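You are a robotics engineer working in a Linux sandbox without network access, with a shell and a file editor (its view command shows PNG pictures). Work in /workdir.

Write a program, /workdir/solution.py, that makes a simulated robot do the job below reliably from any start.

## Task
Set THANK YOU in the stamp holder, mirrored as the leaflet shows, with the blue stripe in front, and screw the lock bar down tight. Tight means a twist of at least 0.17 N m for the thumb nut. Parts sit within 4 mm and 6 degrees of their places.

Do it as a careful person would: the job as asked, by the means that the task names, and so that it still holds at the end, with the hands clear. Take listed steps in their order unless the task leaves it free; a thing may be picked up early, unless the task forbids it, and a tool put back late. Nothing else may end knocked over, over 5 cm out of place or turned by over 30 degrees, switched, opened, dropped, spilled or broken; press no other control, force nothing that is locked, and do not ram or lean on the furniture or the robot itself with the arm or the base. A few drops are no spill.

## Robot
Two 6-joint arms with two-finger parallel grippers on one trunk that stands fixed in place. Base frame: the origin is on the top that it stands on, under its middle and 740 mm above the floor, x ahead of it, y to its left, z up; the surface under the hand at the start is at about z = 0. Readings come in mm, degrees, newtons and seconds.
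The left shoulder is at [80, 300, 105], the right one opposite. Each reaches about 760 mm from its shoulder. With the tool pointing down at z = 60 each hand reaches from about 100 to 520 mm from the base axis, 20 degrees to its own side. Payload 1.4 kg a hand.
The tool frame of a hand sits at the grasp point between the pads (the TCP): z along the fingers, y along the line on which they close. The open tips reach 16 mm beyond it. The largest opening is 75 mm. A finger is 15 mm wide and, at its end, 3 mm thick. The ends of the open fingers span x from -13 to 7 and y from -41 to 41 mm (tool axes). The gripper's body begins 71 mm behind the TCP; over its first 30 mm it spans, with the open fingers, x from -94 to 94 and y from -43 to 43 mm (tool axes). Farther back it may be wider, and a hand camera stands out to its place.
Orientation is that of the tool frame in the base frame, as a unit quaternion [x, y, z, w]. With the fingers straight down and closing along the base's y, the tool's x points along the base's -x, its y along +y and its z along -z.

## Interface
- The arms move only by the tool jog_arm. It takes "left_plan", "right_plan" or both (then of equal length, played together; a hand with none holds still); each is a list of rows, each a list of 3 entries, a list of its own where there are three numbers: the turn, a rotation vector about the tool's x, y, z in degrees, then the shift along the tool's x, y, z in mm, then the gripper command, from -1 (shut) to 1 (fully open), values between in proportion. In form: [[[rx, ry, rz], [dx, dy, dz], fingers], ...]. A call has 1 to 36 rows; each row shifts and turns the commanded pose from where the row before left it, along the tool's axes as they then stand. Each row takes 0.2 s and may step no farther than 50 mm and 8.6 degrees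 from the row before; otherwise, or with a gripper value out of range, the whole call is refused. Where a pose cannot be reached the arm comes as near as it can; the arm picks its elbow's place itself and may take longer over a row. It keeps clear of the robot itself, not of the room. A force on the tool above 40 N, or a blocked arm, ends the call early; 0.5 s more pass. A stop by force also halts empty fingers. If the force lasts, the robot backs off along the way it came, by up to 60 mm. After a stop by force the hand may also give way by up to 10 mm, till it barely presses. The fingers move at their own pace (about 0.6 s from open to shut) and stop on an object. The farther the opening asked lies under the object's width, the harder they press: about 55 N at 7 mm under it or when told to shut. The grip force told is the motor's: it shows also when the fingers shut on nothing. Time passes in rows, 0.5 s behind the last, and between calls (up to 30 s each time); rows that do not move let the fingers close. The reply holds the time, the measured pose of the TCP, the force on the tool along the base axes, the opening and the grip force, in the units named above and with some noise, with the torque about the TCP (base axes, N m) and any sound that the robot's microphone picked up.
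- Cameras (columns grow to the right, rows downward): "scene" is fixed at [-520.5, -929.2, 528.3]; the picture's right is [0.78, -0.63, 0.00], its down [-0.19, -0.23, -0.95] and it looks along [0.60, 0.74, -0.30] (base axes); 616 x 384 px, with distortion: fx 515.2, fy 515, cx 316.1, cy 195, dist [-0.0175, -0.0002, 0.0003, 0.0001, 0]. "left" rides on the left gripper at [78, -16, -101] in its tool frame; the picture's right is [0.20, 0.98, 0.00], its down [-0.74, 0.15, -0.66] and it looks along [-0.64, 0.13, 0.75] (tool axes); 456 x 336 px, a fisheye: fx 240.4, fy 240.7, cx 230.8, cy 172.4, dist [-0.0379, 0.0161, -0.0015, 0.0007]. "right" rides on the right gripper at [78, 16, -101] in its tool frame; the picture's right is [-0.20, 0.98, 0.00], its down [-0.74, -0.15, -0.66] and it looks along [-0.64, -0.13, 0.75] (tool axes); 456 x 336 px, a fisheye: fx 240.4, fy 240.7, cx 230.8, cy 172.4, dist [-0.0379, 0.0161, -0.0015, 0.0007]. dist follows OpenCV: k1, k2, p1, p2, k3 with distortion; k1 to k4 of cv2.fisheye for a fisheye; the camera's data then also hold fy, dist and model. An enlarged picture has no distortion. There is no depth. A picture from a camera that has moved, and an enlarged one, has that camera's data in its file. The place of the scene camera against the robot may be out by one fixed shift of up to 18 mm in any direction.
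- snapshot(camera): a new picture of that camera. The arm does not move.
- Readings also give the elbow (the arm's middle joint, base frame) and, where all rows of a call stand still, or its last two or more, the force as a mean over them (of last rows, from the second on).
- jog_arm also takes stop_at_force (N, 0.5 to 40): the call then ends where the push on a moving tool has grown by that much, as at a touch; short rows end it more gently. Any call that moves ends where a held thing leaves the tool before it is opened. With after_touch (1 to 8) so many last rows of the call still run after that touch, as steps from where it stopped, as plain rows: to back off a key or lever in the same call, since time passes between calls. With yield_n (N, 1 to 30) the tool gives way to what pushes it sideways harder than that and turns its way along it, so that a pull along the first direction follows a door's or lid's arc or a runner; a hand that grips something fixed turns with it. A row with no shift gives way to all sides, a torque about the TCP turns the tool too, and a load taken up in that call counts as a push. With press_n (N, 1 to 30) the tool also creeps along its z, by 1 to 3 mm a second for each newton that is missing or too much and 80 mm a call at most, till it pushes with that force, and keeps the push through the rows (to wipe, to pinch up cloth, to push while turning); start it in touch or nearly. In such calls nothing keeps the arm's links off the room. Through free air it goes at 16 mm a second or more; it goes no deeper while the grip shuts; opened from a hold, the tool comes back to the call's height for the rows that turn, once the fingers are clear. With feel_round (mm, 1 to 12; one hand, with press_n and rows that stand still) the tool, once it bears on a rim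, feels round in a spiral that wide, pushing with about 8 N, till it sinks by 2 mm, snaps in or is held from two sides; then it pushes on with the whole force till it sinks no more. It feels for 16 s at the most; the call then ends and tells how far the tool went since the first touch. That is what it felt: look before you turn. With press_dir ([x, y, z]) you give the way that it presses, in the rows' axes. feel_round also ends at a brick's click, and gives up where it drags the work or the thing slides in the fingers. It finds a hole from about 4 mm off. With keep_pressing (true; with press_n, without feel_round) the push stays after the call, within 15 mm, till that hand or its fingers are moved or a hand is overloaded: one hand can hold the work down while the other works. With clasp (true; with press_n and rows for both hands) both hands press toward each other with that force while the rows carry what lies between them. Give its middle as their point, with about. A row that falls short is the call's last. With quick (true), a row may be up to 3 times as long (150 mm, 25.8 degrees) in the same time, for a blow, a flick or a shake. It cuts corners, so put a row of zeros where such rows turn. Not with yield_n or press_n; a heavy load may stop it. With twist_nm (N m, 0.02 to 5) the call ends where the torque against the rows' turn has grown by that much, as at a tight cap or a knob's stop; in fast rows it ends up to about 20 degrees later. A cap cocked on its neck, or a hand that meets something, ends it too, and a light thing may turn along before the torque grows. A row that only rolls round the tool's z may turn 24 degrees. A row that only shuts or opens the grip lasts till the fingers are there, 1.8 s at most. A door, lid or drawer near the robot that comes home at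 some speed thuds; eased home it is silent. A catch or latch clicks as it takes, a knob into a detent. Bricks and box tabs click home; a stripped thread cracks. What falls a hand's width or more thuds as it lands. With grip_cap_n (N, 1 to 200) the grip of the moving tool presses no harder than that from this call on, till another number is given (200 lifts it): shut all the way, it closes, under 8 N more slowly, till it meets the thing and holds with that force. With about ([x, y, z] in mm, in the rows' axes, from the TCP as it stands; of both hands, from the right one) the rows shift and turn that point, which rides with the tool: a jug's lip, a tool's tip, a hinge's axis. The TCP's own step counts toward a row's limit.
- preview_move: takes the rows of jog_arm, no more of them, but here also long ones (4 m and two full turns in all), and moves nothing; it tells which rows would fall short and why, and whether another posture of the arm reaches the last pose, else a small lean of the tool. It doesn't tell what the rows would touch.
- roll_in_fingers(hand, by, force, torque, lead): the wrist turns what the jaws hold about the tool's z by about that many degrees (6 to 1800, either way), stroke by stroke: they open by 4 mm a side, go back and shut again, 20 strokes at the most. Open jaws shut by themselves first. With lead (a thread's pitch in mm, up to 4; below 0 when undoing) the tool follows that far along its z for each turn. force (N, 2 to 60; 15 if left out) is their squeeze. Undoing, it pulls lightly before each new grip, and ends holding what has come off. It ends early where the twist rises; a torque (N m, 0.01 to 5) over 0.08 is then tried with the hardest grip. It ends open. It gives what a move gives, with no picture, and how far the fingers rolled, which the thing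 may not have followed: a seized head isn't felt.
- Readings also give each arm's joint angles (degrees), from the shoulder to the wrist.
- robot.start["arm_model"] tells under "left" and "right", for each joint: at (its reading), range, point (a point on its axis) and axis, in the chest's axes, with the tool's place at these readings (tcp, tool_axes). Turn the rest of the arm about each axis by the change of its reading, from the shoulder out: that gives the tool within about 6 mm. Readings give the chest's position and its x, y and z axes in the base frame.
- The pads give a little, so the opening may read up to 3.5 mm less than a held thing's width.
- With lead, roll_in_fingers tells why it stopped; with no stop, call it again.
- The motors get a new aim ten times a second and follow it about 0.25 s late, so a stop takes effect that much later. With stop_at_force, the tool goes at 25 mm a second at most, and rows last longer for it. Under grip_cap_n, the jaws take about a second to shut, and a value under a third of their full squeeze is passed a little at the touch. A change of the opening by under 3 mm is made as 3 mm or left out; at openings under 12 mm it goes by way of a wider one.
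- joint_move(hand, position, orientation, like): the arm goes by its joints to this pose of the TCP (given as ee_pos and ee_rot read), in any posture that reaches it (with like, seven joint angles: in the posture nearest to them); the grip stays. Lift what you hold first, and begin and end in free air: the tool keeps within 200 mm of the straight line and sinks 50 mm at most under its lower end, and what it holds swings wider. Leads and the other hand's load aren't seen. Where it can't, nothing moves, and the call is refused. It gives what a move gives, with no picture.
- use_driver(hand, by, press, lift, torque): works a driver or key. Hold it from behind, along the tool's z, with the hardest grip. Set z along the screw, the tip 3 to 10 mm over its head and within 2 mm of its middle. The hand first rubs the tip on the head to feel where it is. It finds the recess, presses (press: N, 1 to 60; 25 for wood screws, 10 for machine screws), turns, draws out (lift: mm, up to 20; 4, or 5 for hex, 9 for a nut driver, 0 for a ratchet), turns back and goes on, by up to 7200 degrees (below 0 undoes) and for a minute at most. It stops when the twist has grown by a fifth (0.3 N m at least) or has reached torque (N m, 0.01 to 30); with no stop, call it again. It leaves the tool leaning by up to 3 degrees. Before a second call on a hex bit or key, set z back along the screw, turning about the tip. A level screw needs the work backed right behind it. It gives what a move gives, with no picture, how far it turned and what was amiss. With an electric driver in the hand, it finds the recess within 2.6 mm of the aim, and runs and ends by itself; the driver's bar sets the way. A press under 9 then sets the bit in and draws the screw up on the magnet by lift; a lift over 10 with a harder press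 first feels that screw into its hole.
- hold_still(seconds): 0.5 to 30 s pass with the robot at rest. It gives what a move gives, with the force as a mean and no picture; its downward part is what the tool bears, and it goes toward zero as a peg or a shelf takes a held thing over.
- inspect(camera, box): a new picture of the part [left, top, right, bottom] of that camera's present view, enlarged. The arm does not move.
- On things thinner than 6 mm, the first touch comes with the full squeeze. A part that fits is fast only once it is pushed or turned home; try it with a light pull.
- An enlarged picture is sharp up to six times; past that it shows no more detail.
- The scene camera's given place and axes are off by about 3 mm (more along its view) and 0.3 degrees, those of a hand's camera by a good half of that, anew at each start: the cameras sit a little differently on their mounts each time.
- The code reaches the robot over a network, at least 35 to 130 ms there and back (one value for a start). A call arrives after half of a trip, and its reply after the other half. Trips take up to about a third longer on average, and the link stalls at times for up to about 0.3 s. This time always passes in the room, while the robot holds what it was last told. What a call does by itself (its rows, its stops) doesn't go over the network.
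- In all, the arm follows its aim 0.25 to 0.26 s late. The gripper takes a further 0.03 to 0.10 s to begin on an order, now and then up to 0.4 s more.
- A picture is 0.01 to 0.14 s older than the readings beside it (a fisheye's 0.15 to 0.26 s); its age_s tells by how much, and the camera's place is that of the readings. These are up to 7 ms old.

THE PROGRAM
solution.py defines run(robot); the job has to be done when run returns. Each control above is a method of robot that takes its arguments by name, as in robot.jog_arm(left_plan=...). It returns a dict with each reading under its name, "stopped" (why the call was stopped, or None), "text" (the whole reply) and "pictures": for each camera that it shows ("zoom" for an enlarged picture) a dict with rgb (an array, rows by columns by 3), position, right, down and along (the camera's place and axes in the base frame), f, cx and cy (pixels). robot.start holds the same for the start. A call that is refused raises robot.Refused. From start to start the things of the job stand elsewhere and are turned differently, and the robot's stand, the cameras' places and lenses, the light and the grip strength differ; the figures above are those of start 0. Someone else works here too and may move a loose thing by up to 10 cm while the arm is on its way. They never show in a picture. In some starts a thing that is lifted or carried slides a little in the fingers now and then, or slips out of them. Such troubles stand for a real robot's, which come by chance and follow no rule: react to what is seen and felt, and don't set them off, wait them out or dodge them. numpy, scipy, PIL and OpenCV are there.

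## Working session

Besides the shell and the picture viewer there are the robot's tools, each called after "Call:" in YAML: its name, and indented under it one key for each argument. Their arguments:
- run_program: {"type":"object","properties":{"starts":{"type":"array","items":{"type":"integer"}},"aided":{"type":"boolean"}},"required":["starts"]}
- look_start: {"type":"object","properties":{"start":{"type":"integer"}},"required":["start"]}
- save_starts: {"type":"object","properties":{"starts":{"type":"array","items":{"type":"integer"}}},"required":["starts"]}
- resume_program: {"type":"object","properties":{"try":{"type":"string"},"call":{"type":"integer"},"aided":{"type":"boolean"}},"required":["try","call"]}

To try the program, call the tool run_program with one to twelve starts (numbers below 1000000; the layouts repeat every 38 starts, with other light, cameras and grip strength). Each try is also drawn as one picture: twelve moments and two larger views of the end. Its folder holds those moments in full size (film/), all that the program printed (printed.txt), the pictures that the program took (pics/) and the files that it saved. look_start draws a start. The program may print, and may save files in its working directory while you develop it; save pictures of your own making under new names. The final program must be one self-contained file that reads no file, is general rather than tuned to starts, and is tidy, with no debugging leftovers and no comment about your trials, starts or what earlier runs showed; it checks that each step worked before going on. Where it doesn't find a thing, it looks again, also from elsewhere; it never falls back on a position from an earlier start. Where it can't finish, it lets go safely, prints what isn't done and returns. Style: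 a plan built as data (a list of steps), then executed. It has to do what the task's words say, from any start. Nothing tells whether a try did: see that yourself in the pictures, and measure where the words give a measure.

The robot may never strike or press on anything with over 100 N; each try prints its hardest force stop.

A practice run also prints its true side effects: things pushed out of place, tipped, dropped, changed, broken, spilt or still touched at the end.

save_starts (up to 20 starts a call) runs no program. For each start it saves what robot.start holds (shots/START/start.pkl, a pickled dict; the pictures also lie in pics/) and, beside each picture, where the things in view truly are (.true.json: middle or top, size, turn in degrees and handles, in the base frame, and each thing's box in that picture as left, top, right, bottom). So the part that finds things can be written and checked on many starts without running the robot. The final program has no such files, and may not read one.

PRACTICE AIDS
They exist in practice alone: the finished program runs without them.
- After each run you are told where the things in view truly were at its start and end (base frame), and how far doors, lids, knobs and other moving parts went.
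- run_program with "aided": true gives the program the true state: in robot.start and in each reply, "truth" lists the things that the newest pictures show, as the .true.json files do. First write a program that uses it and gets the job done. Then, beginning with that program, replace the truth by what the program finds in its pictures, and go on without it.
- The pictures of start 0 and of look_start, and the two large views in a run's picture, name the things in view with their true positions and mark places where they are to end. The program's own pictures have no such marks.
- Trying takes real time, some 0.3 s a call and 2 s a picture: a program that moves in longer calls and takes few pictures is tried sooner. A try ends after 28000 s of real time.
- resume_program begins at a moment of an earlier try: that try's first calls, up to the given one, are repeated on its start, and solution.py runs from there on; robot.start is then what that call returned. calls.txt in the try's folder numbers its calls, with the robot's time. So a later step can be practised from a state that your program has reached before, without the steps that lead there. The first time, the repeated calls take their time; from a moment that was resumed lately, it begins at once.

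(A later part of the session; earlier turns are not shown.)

View /tmp/ends057.png

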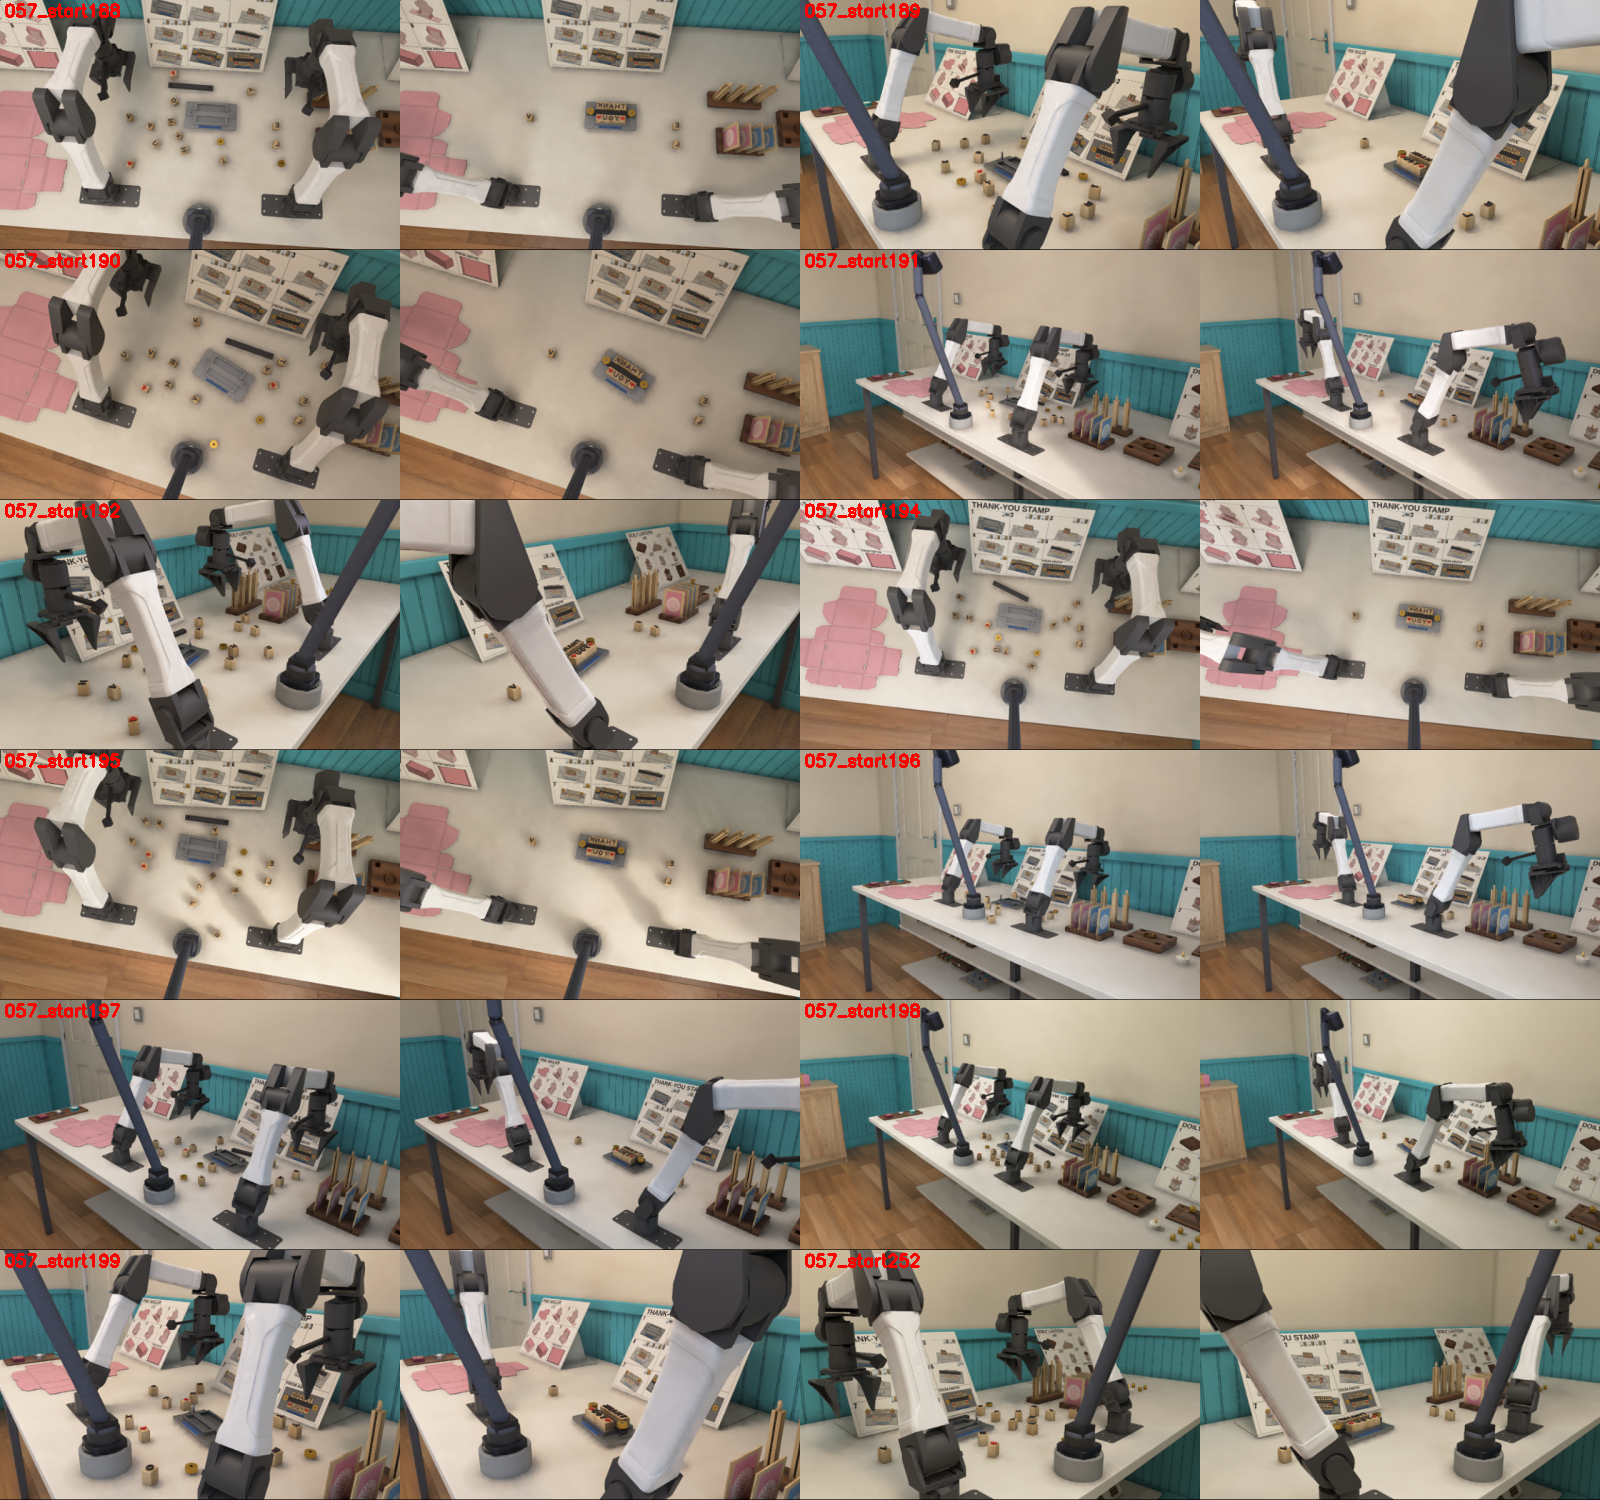

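View /tmp/last.png

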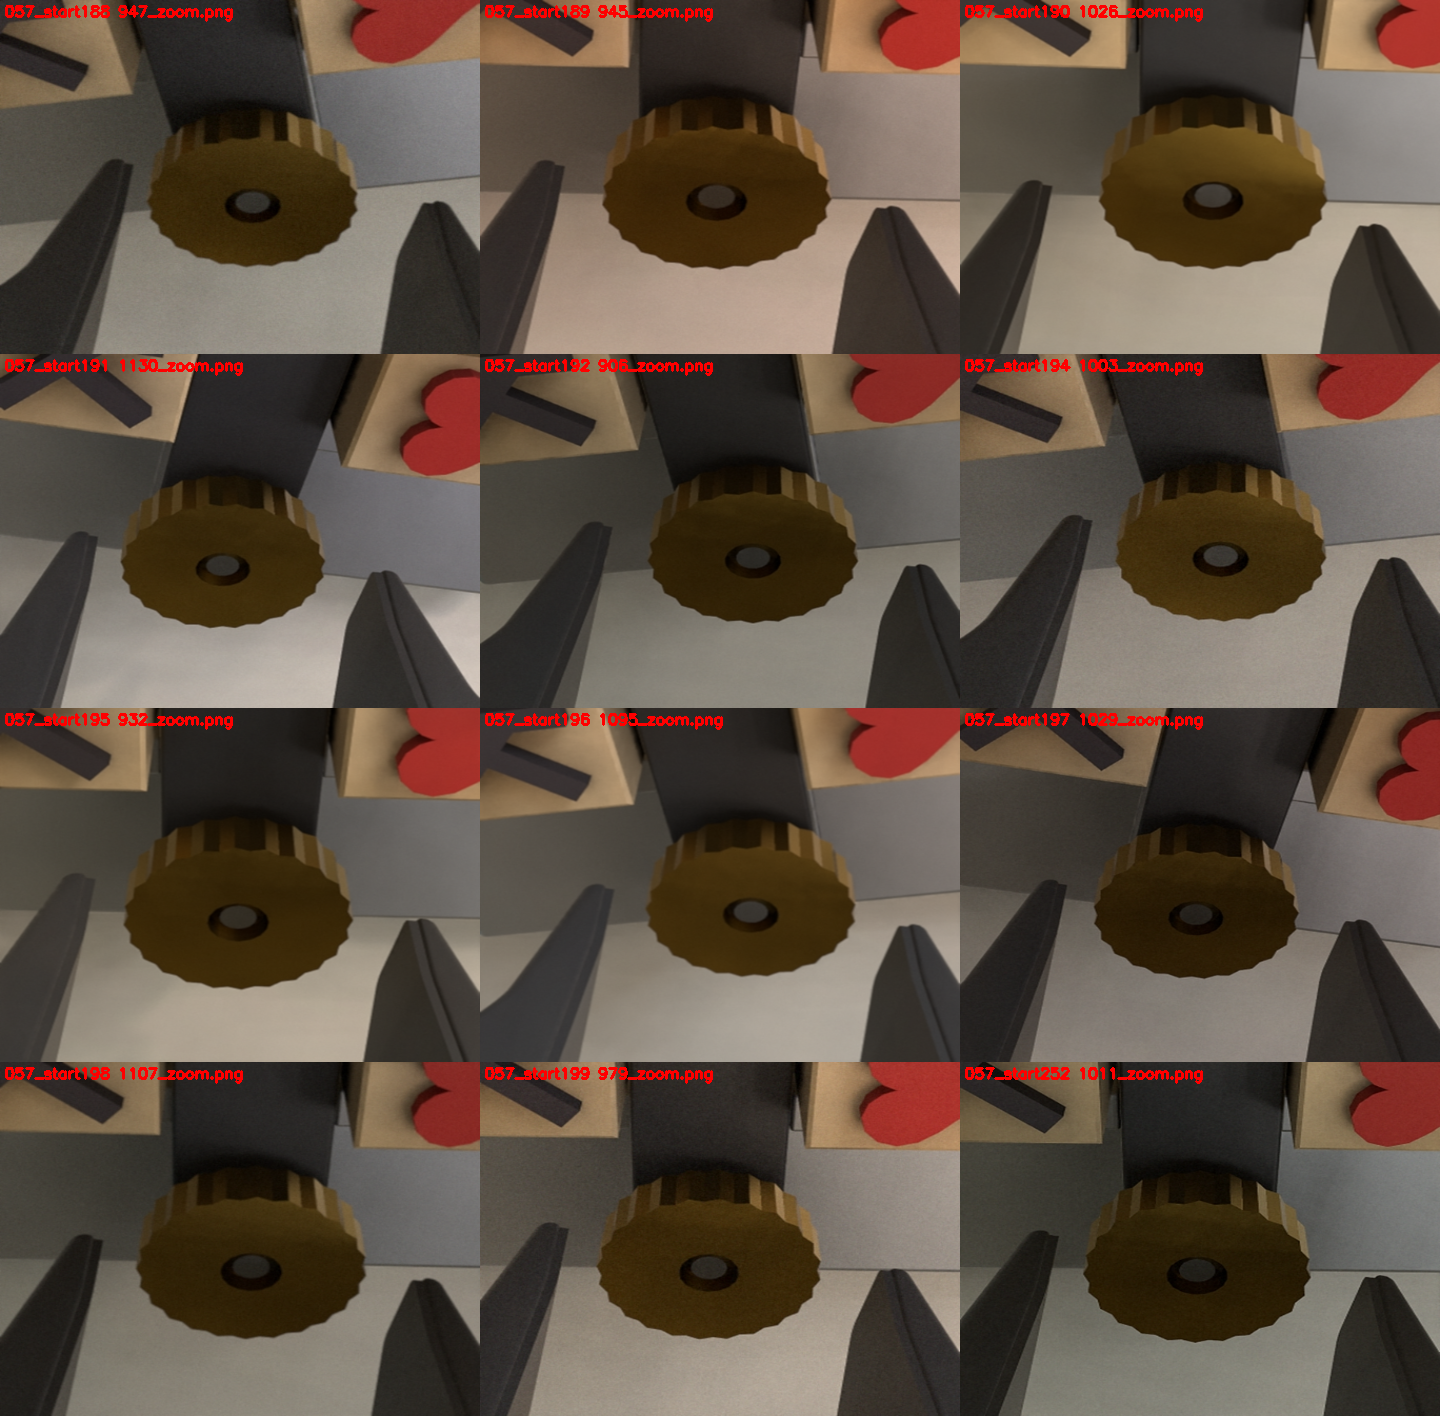

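```bash
cd /workdir && cat > /tmp/s.py <<'E'
import glob,cv2,numpy as np,re,sys
r=sys.argv[1]; a=int(sys.argv[2]); b=int(sys.argv[3])
fs=sorted(glob.glob(r+'/pics/*.png'),key=lambda f:int(re.match(r'\d+',f.split('/')[-1]).group()))
fs=[f for f in fs if a<=int(re.match(r'\d+',f.split('/')[-1]).group())<=b]
print(len(fs))
fs=fs[-30:]
ims=[]
for f in fs:
    im=cv2.resize(cv2.imread(f),(300,220)); cv2.putText(im,f.split('/')[-1],(4,16),0,.5,(0,0,255),2); ims.append(im)
ims+=[ims[0]*0]*(-len(ims)%5)
cv2.imwrite('/tmp/s.png',np.vstack([np.hstack(ims[k:k+5]) for k in range(0,len(ims),5)]))
E
python /tmp/s.py runs/057_start198 780 1110
```

```text
32
```

View /tmp/s.png

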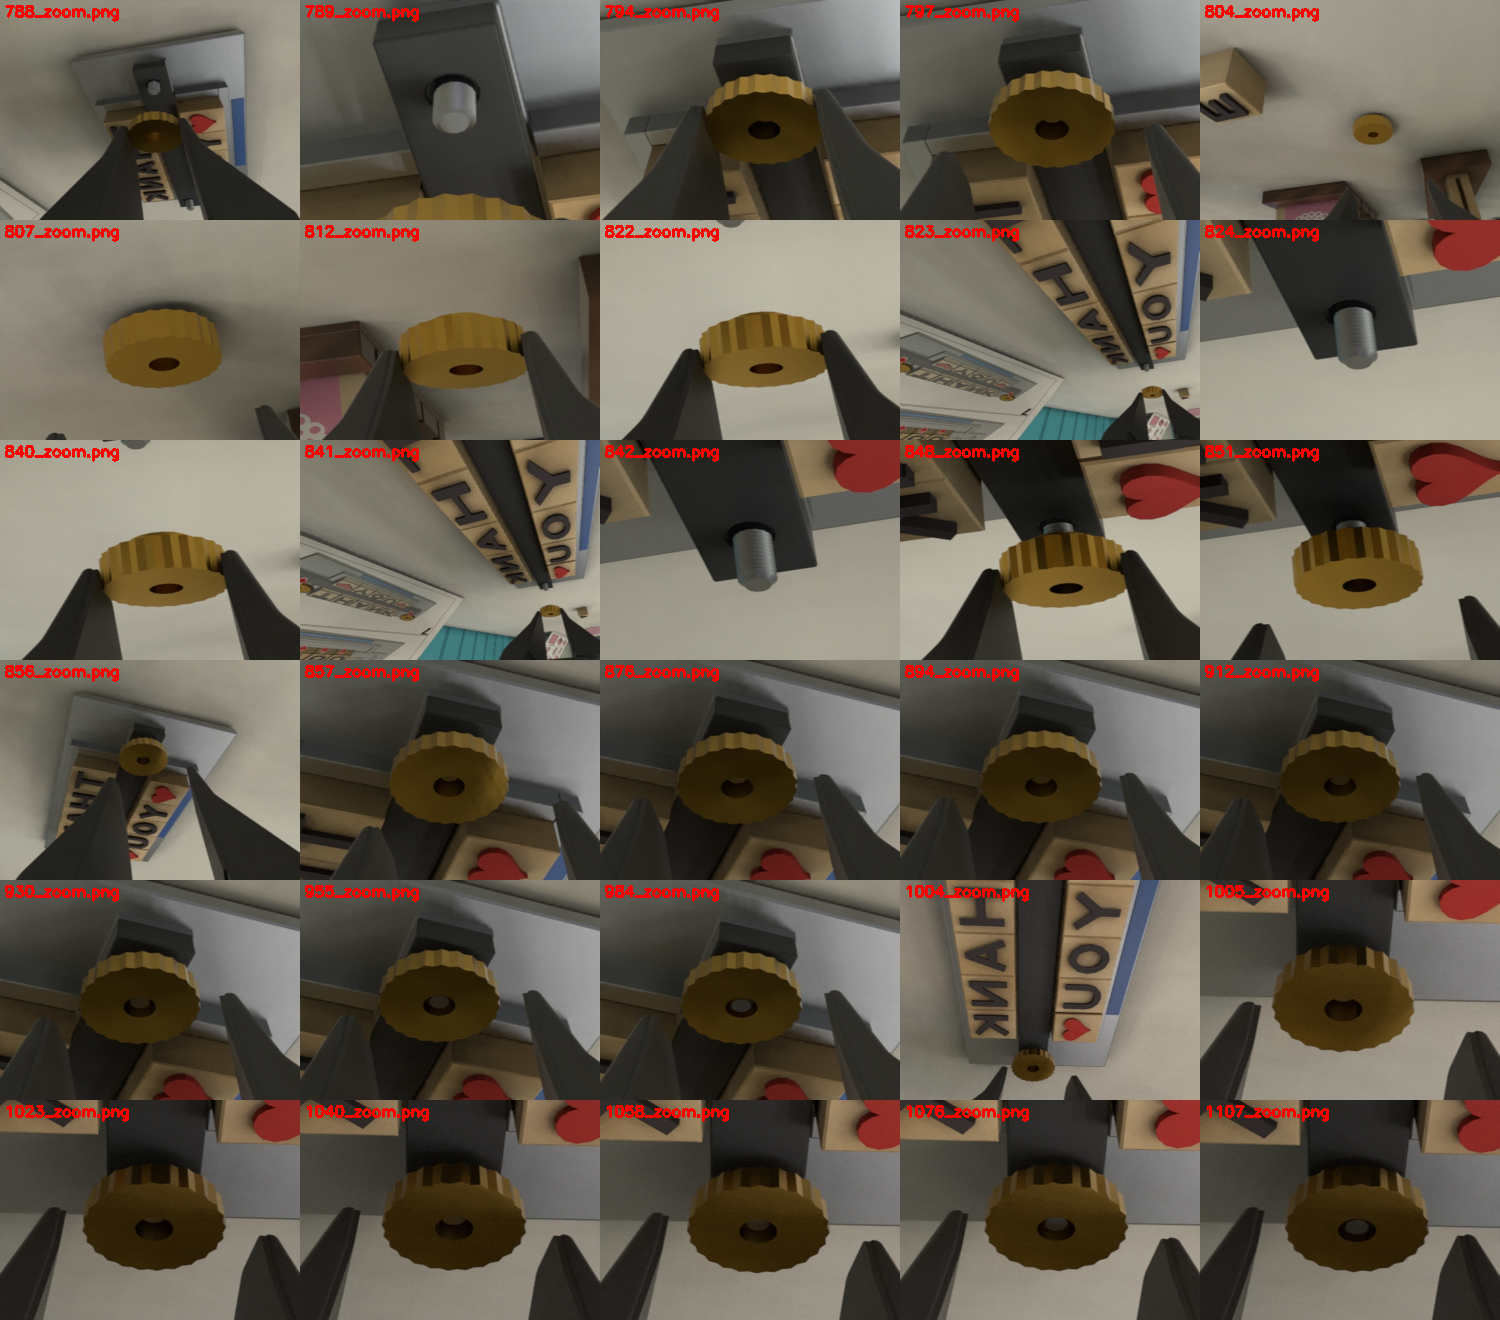

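View /workdir/runs/057_start198/pics/856_zoom.png

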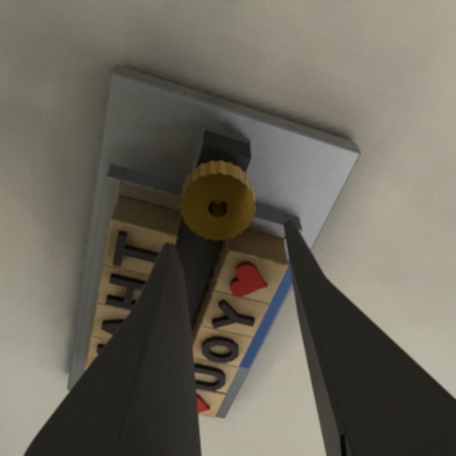

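```bash
cd /workdir && cmp solution.py dev/versions/v057.py && echo identical && grep -nE "open\(|pickle|imwrite|np\.load|np\.save|truth|os\.|sys\." solution.py | head; grep -nE "^import|^from" solution.py; grep -niE "#.*(start [0-9]|trial|earlier run|debug|TODO)" solution.py; grep -n "print(" solution.py; sed -n 1,30p solution.py; tail -75 solution.py; for r in runs/057_*; do echo $r $(grep -ciE "thud|crack" $r/calls.txt); done; head -5 runs/057_start191/calls.txt
```

```text
identical
5:import contextlib
6:import functools
7:import itertools
8:import re
9:from dataclasses import dataclass
11:import cv2
12:import numpy as np
13:from scipy import ndimage
14:from scipy.linalg import block_diag
15:from scipy.spatial import ConvexHull
16:from scipy.spatial.transform import Rotation
2562:            print(f"{title}: {trouble}")
2576:    print("Not done: " + "; ".join(title for title, _ in undone) if undone else "THANK YOU is set and the lock bar is tight.")
"""Set THANK YOU in the stamp holder and screw the lock bar down.

Lengths are in mm and angles in degrees; a pose is a 4 x 4 matrix.
"""
import contextlib
import functools
import itertools
import re
from dataclasses import dataclass

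import cv2
import numpy as np
from scipy import ndimage
from scipy.linalg import block_diag
from scipy.spatial import ConvexHull
from scipy.spatial.transform import Rotation


class Trouble(Exception):
    """A step did not work."""


# ---------------------------------------------------------------- geometry

def rot_x(angle):
    c, s = np.cos(np.radians(angle)), np.sin(np.radians(angle))
    return np.array([[1, 0, 0], [0, c, -s], [0, s, c]])


def rot_y(angle):

    def recover(self):
        """Get the working hand free and clear, setting down what it holds."""
        arm = self.arm
        if arm is None:
            return
        arm.read(self.robot.hold_still(seconds=.5))
        if self.load and not self.load.is_there():
            self.left_at, arm.load = self.load.place[:2, 3], None
        if self.load:
            self.planner.avoid(arm, arm.tool, 1.5)
            self.set_down(self.planner.spot_for(self.load))
        elif arm.opening == 0:
            self.let_go(4)
        self.rise(arm)
        if self.holder_lost:
            self.seek_holder()

    def finish(self):
        self.holder_lost = False
        self.recover()
        self.use(None)


# ---------------------------------------------------------------- the plan

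PLAN = [
    ("raise the arms", Job.unfold),
    ("find the parts", Job.survey),
    ("measure the arms against the holder", Job.calibrate),
    ("turn the blue stripe to the front", Job.face_front),
    ("set T", Job.set_block, "T", BACK, 41.1),
    ("set H", Job.set_block, "H", BACK, 21.1),
    ("set A", Job.set_block, "A", BACK, 1.1),
    ("set N", Job.set_block, "N", BACK, -18.9),
    ("set K", Job.set_block, "K", BACK, -38.9),
    ("set Y", Job.set_block, "Y", FRONT, 16.0),
    ("set O", Job.set_block, "O", FRONT, -4.0),
    ("set U", Job.set_block, "U", FRONT, -24.0),
    ("set the right heart", Job.set_block, "heart", FRONT, 41.1),
    ("set the left heart", Job.set_block, "heart", FRONT, -38.9),
    ("check both rows and put the lock bar on", Job.set_bar),
    ("get the lock bar down onto the rib", Job.seat_bar),
    ("put the right nut on", Job.set_nut, STUD_X),
    ("put the left nut on", Job.set_nut, -STUD_X),
    ("tighten the right nut", Job.tighten, STUD_X),
    ("tighten the left nut", Job.tighten, -STUD_X),
    ("take the hands away", Job.finish),
]
DISPENSABLE = (Job.face_front, Job.seat_bar)     # the rest is still worth doing without these
ATTEMPTS = 8


def carry_out(job, title, skill, *arguments):
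    """Try a step till it works; tells whether it did."""
    for _ in range(ATTEMPTS):
        try:
            skill(job, *arguments)
            return True
        except Exception as trouble:
            print(f"{title}: {trouble}")
        for _ in range(ATTEMPTS):
                job.recover()
                break
    return False


def run(robot):
    job, undone = Job(robot), []
    for title, skill, *arguments in PLAN:
        stuck = any(other not in DISPENSABLE for _, other in undone)
        if stuck and skill is not Job.finish or not carry_out(job, title, skill, *arguments):
            undone.append((title, skill))
    print("Not done: " + "; ".join(title for title, _ in undone) if undone else "THANK YOU is set and the lock bar is tight.")
runs/057_start188 0
runs/057_start189 0
runs/057_start190 0
runs/057_start191 0
runs/057_start192 0
runs/057_start194 0
runs/057_start195 0
runs/057_start196 0
runs/057_start197 0
runs/057_start198 0
runs/057_start199 0
runs/057_start252 0
1 1.3 s joint_move
2 4.2 s jog_arm
3 8.9 s jog_arm
4 9.7 s joint_move
5 12.6 s jog_arm
```

```bash
cd /workdir && for s in 188 189 190 191 192 194 195 196 197 198 199 252; do echo $s $(ls -d runs/*_start$s); done; cat runs/057_*/printed.txt | grep -v "THANK YOU is set"
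```

```text
188 runs/057_start188
189 runs/057_start189
190 runs/057_start190
191 runs/057_start191
192 runs/057_start192
194 runs/057_start194
195 runs/057_start195
196 runs/057_start196
197 runs/057_start197
198 runs/057_start198
199 runs/057_start199
252 runs/057_start252
set the left heart: it is not there any more
check both rows and put the lock bar on: it does not go on
set the right heart: the fingers did not get round it
set the right heart: stopped in row 4 (left hand): the held thing left the tool; the commanded pose is now the measured one
set T: stopped in row 7 (right hand): the held thing left the tool; the commanded pose is now the measured one
set U: stopped in row 4 (left hand): the held thing left the tool; the commanded pose is now the measured one
set A: stopped in row 11 (right hand): the held thing left the tool; the commanded pose is now the measured one
put the right nut on: stopped in row 8 (right hand): the held thing left the tool; the commanded pose is now the measured one
```

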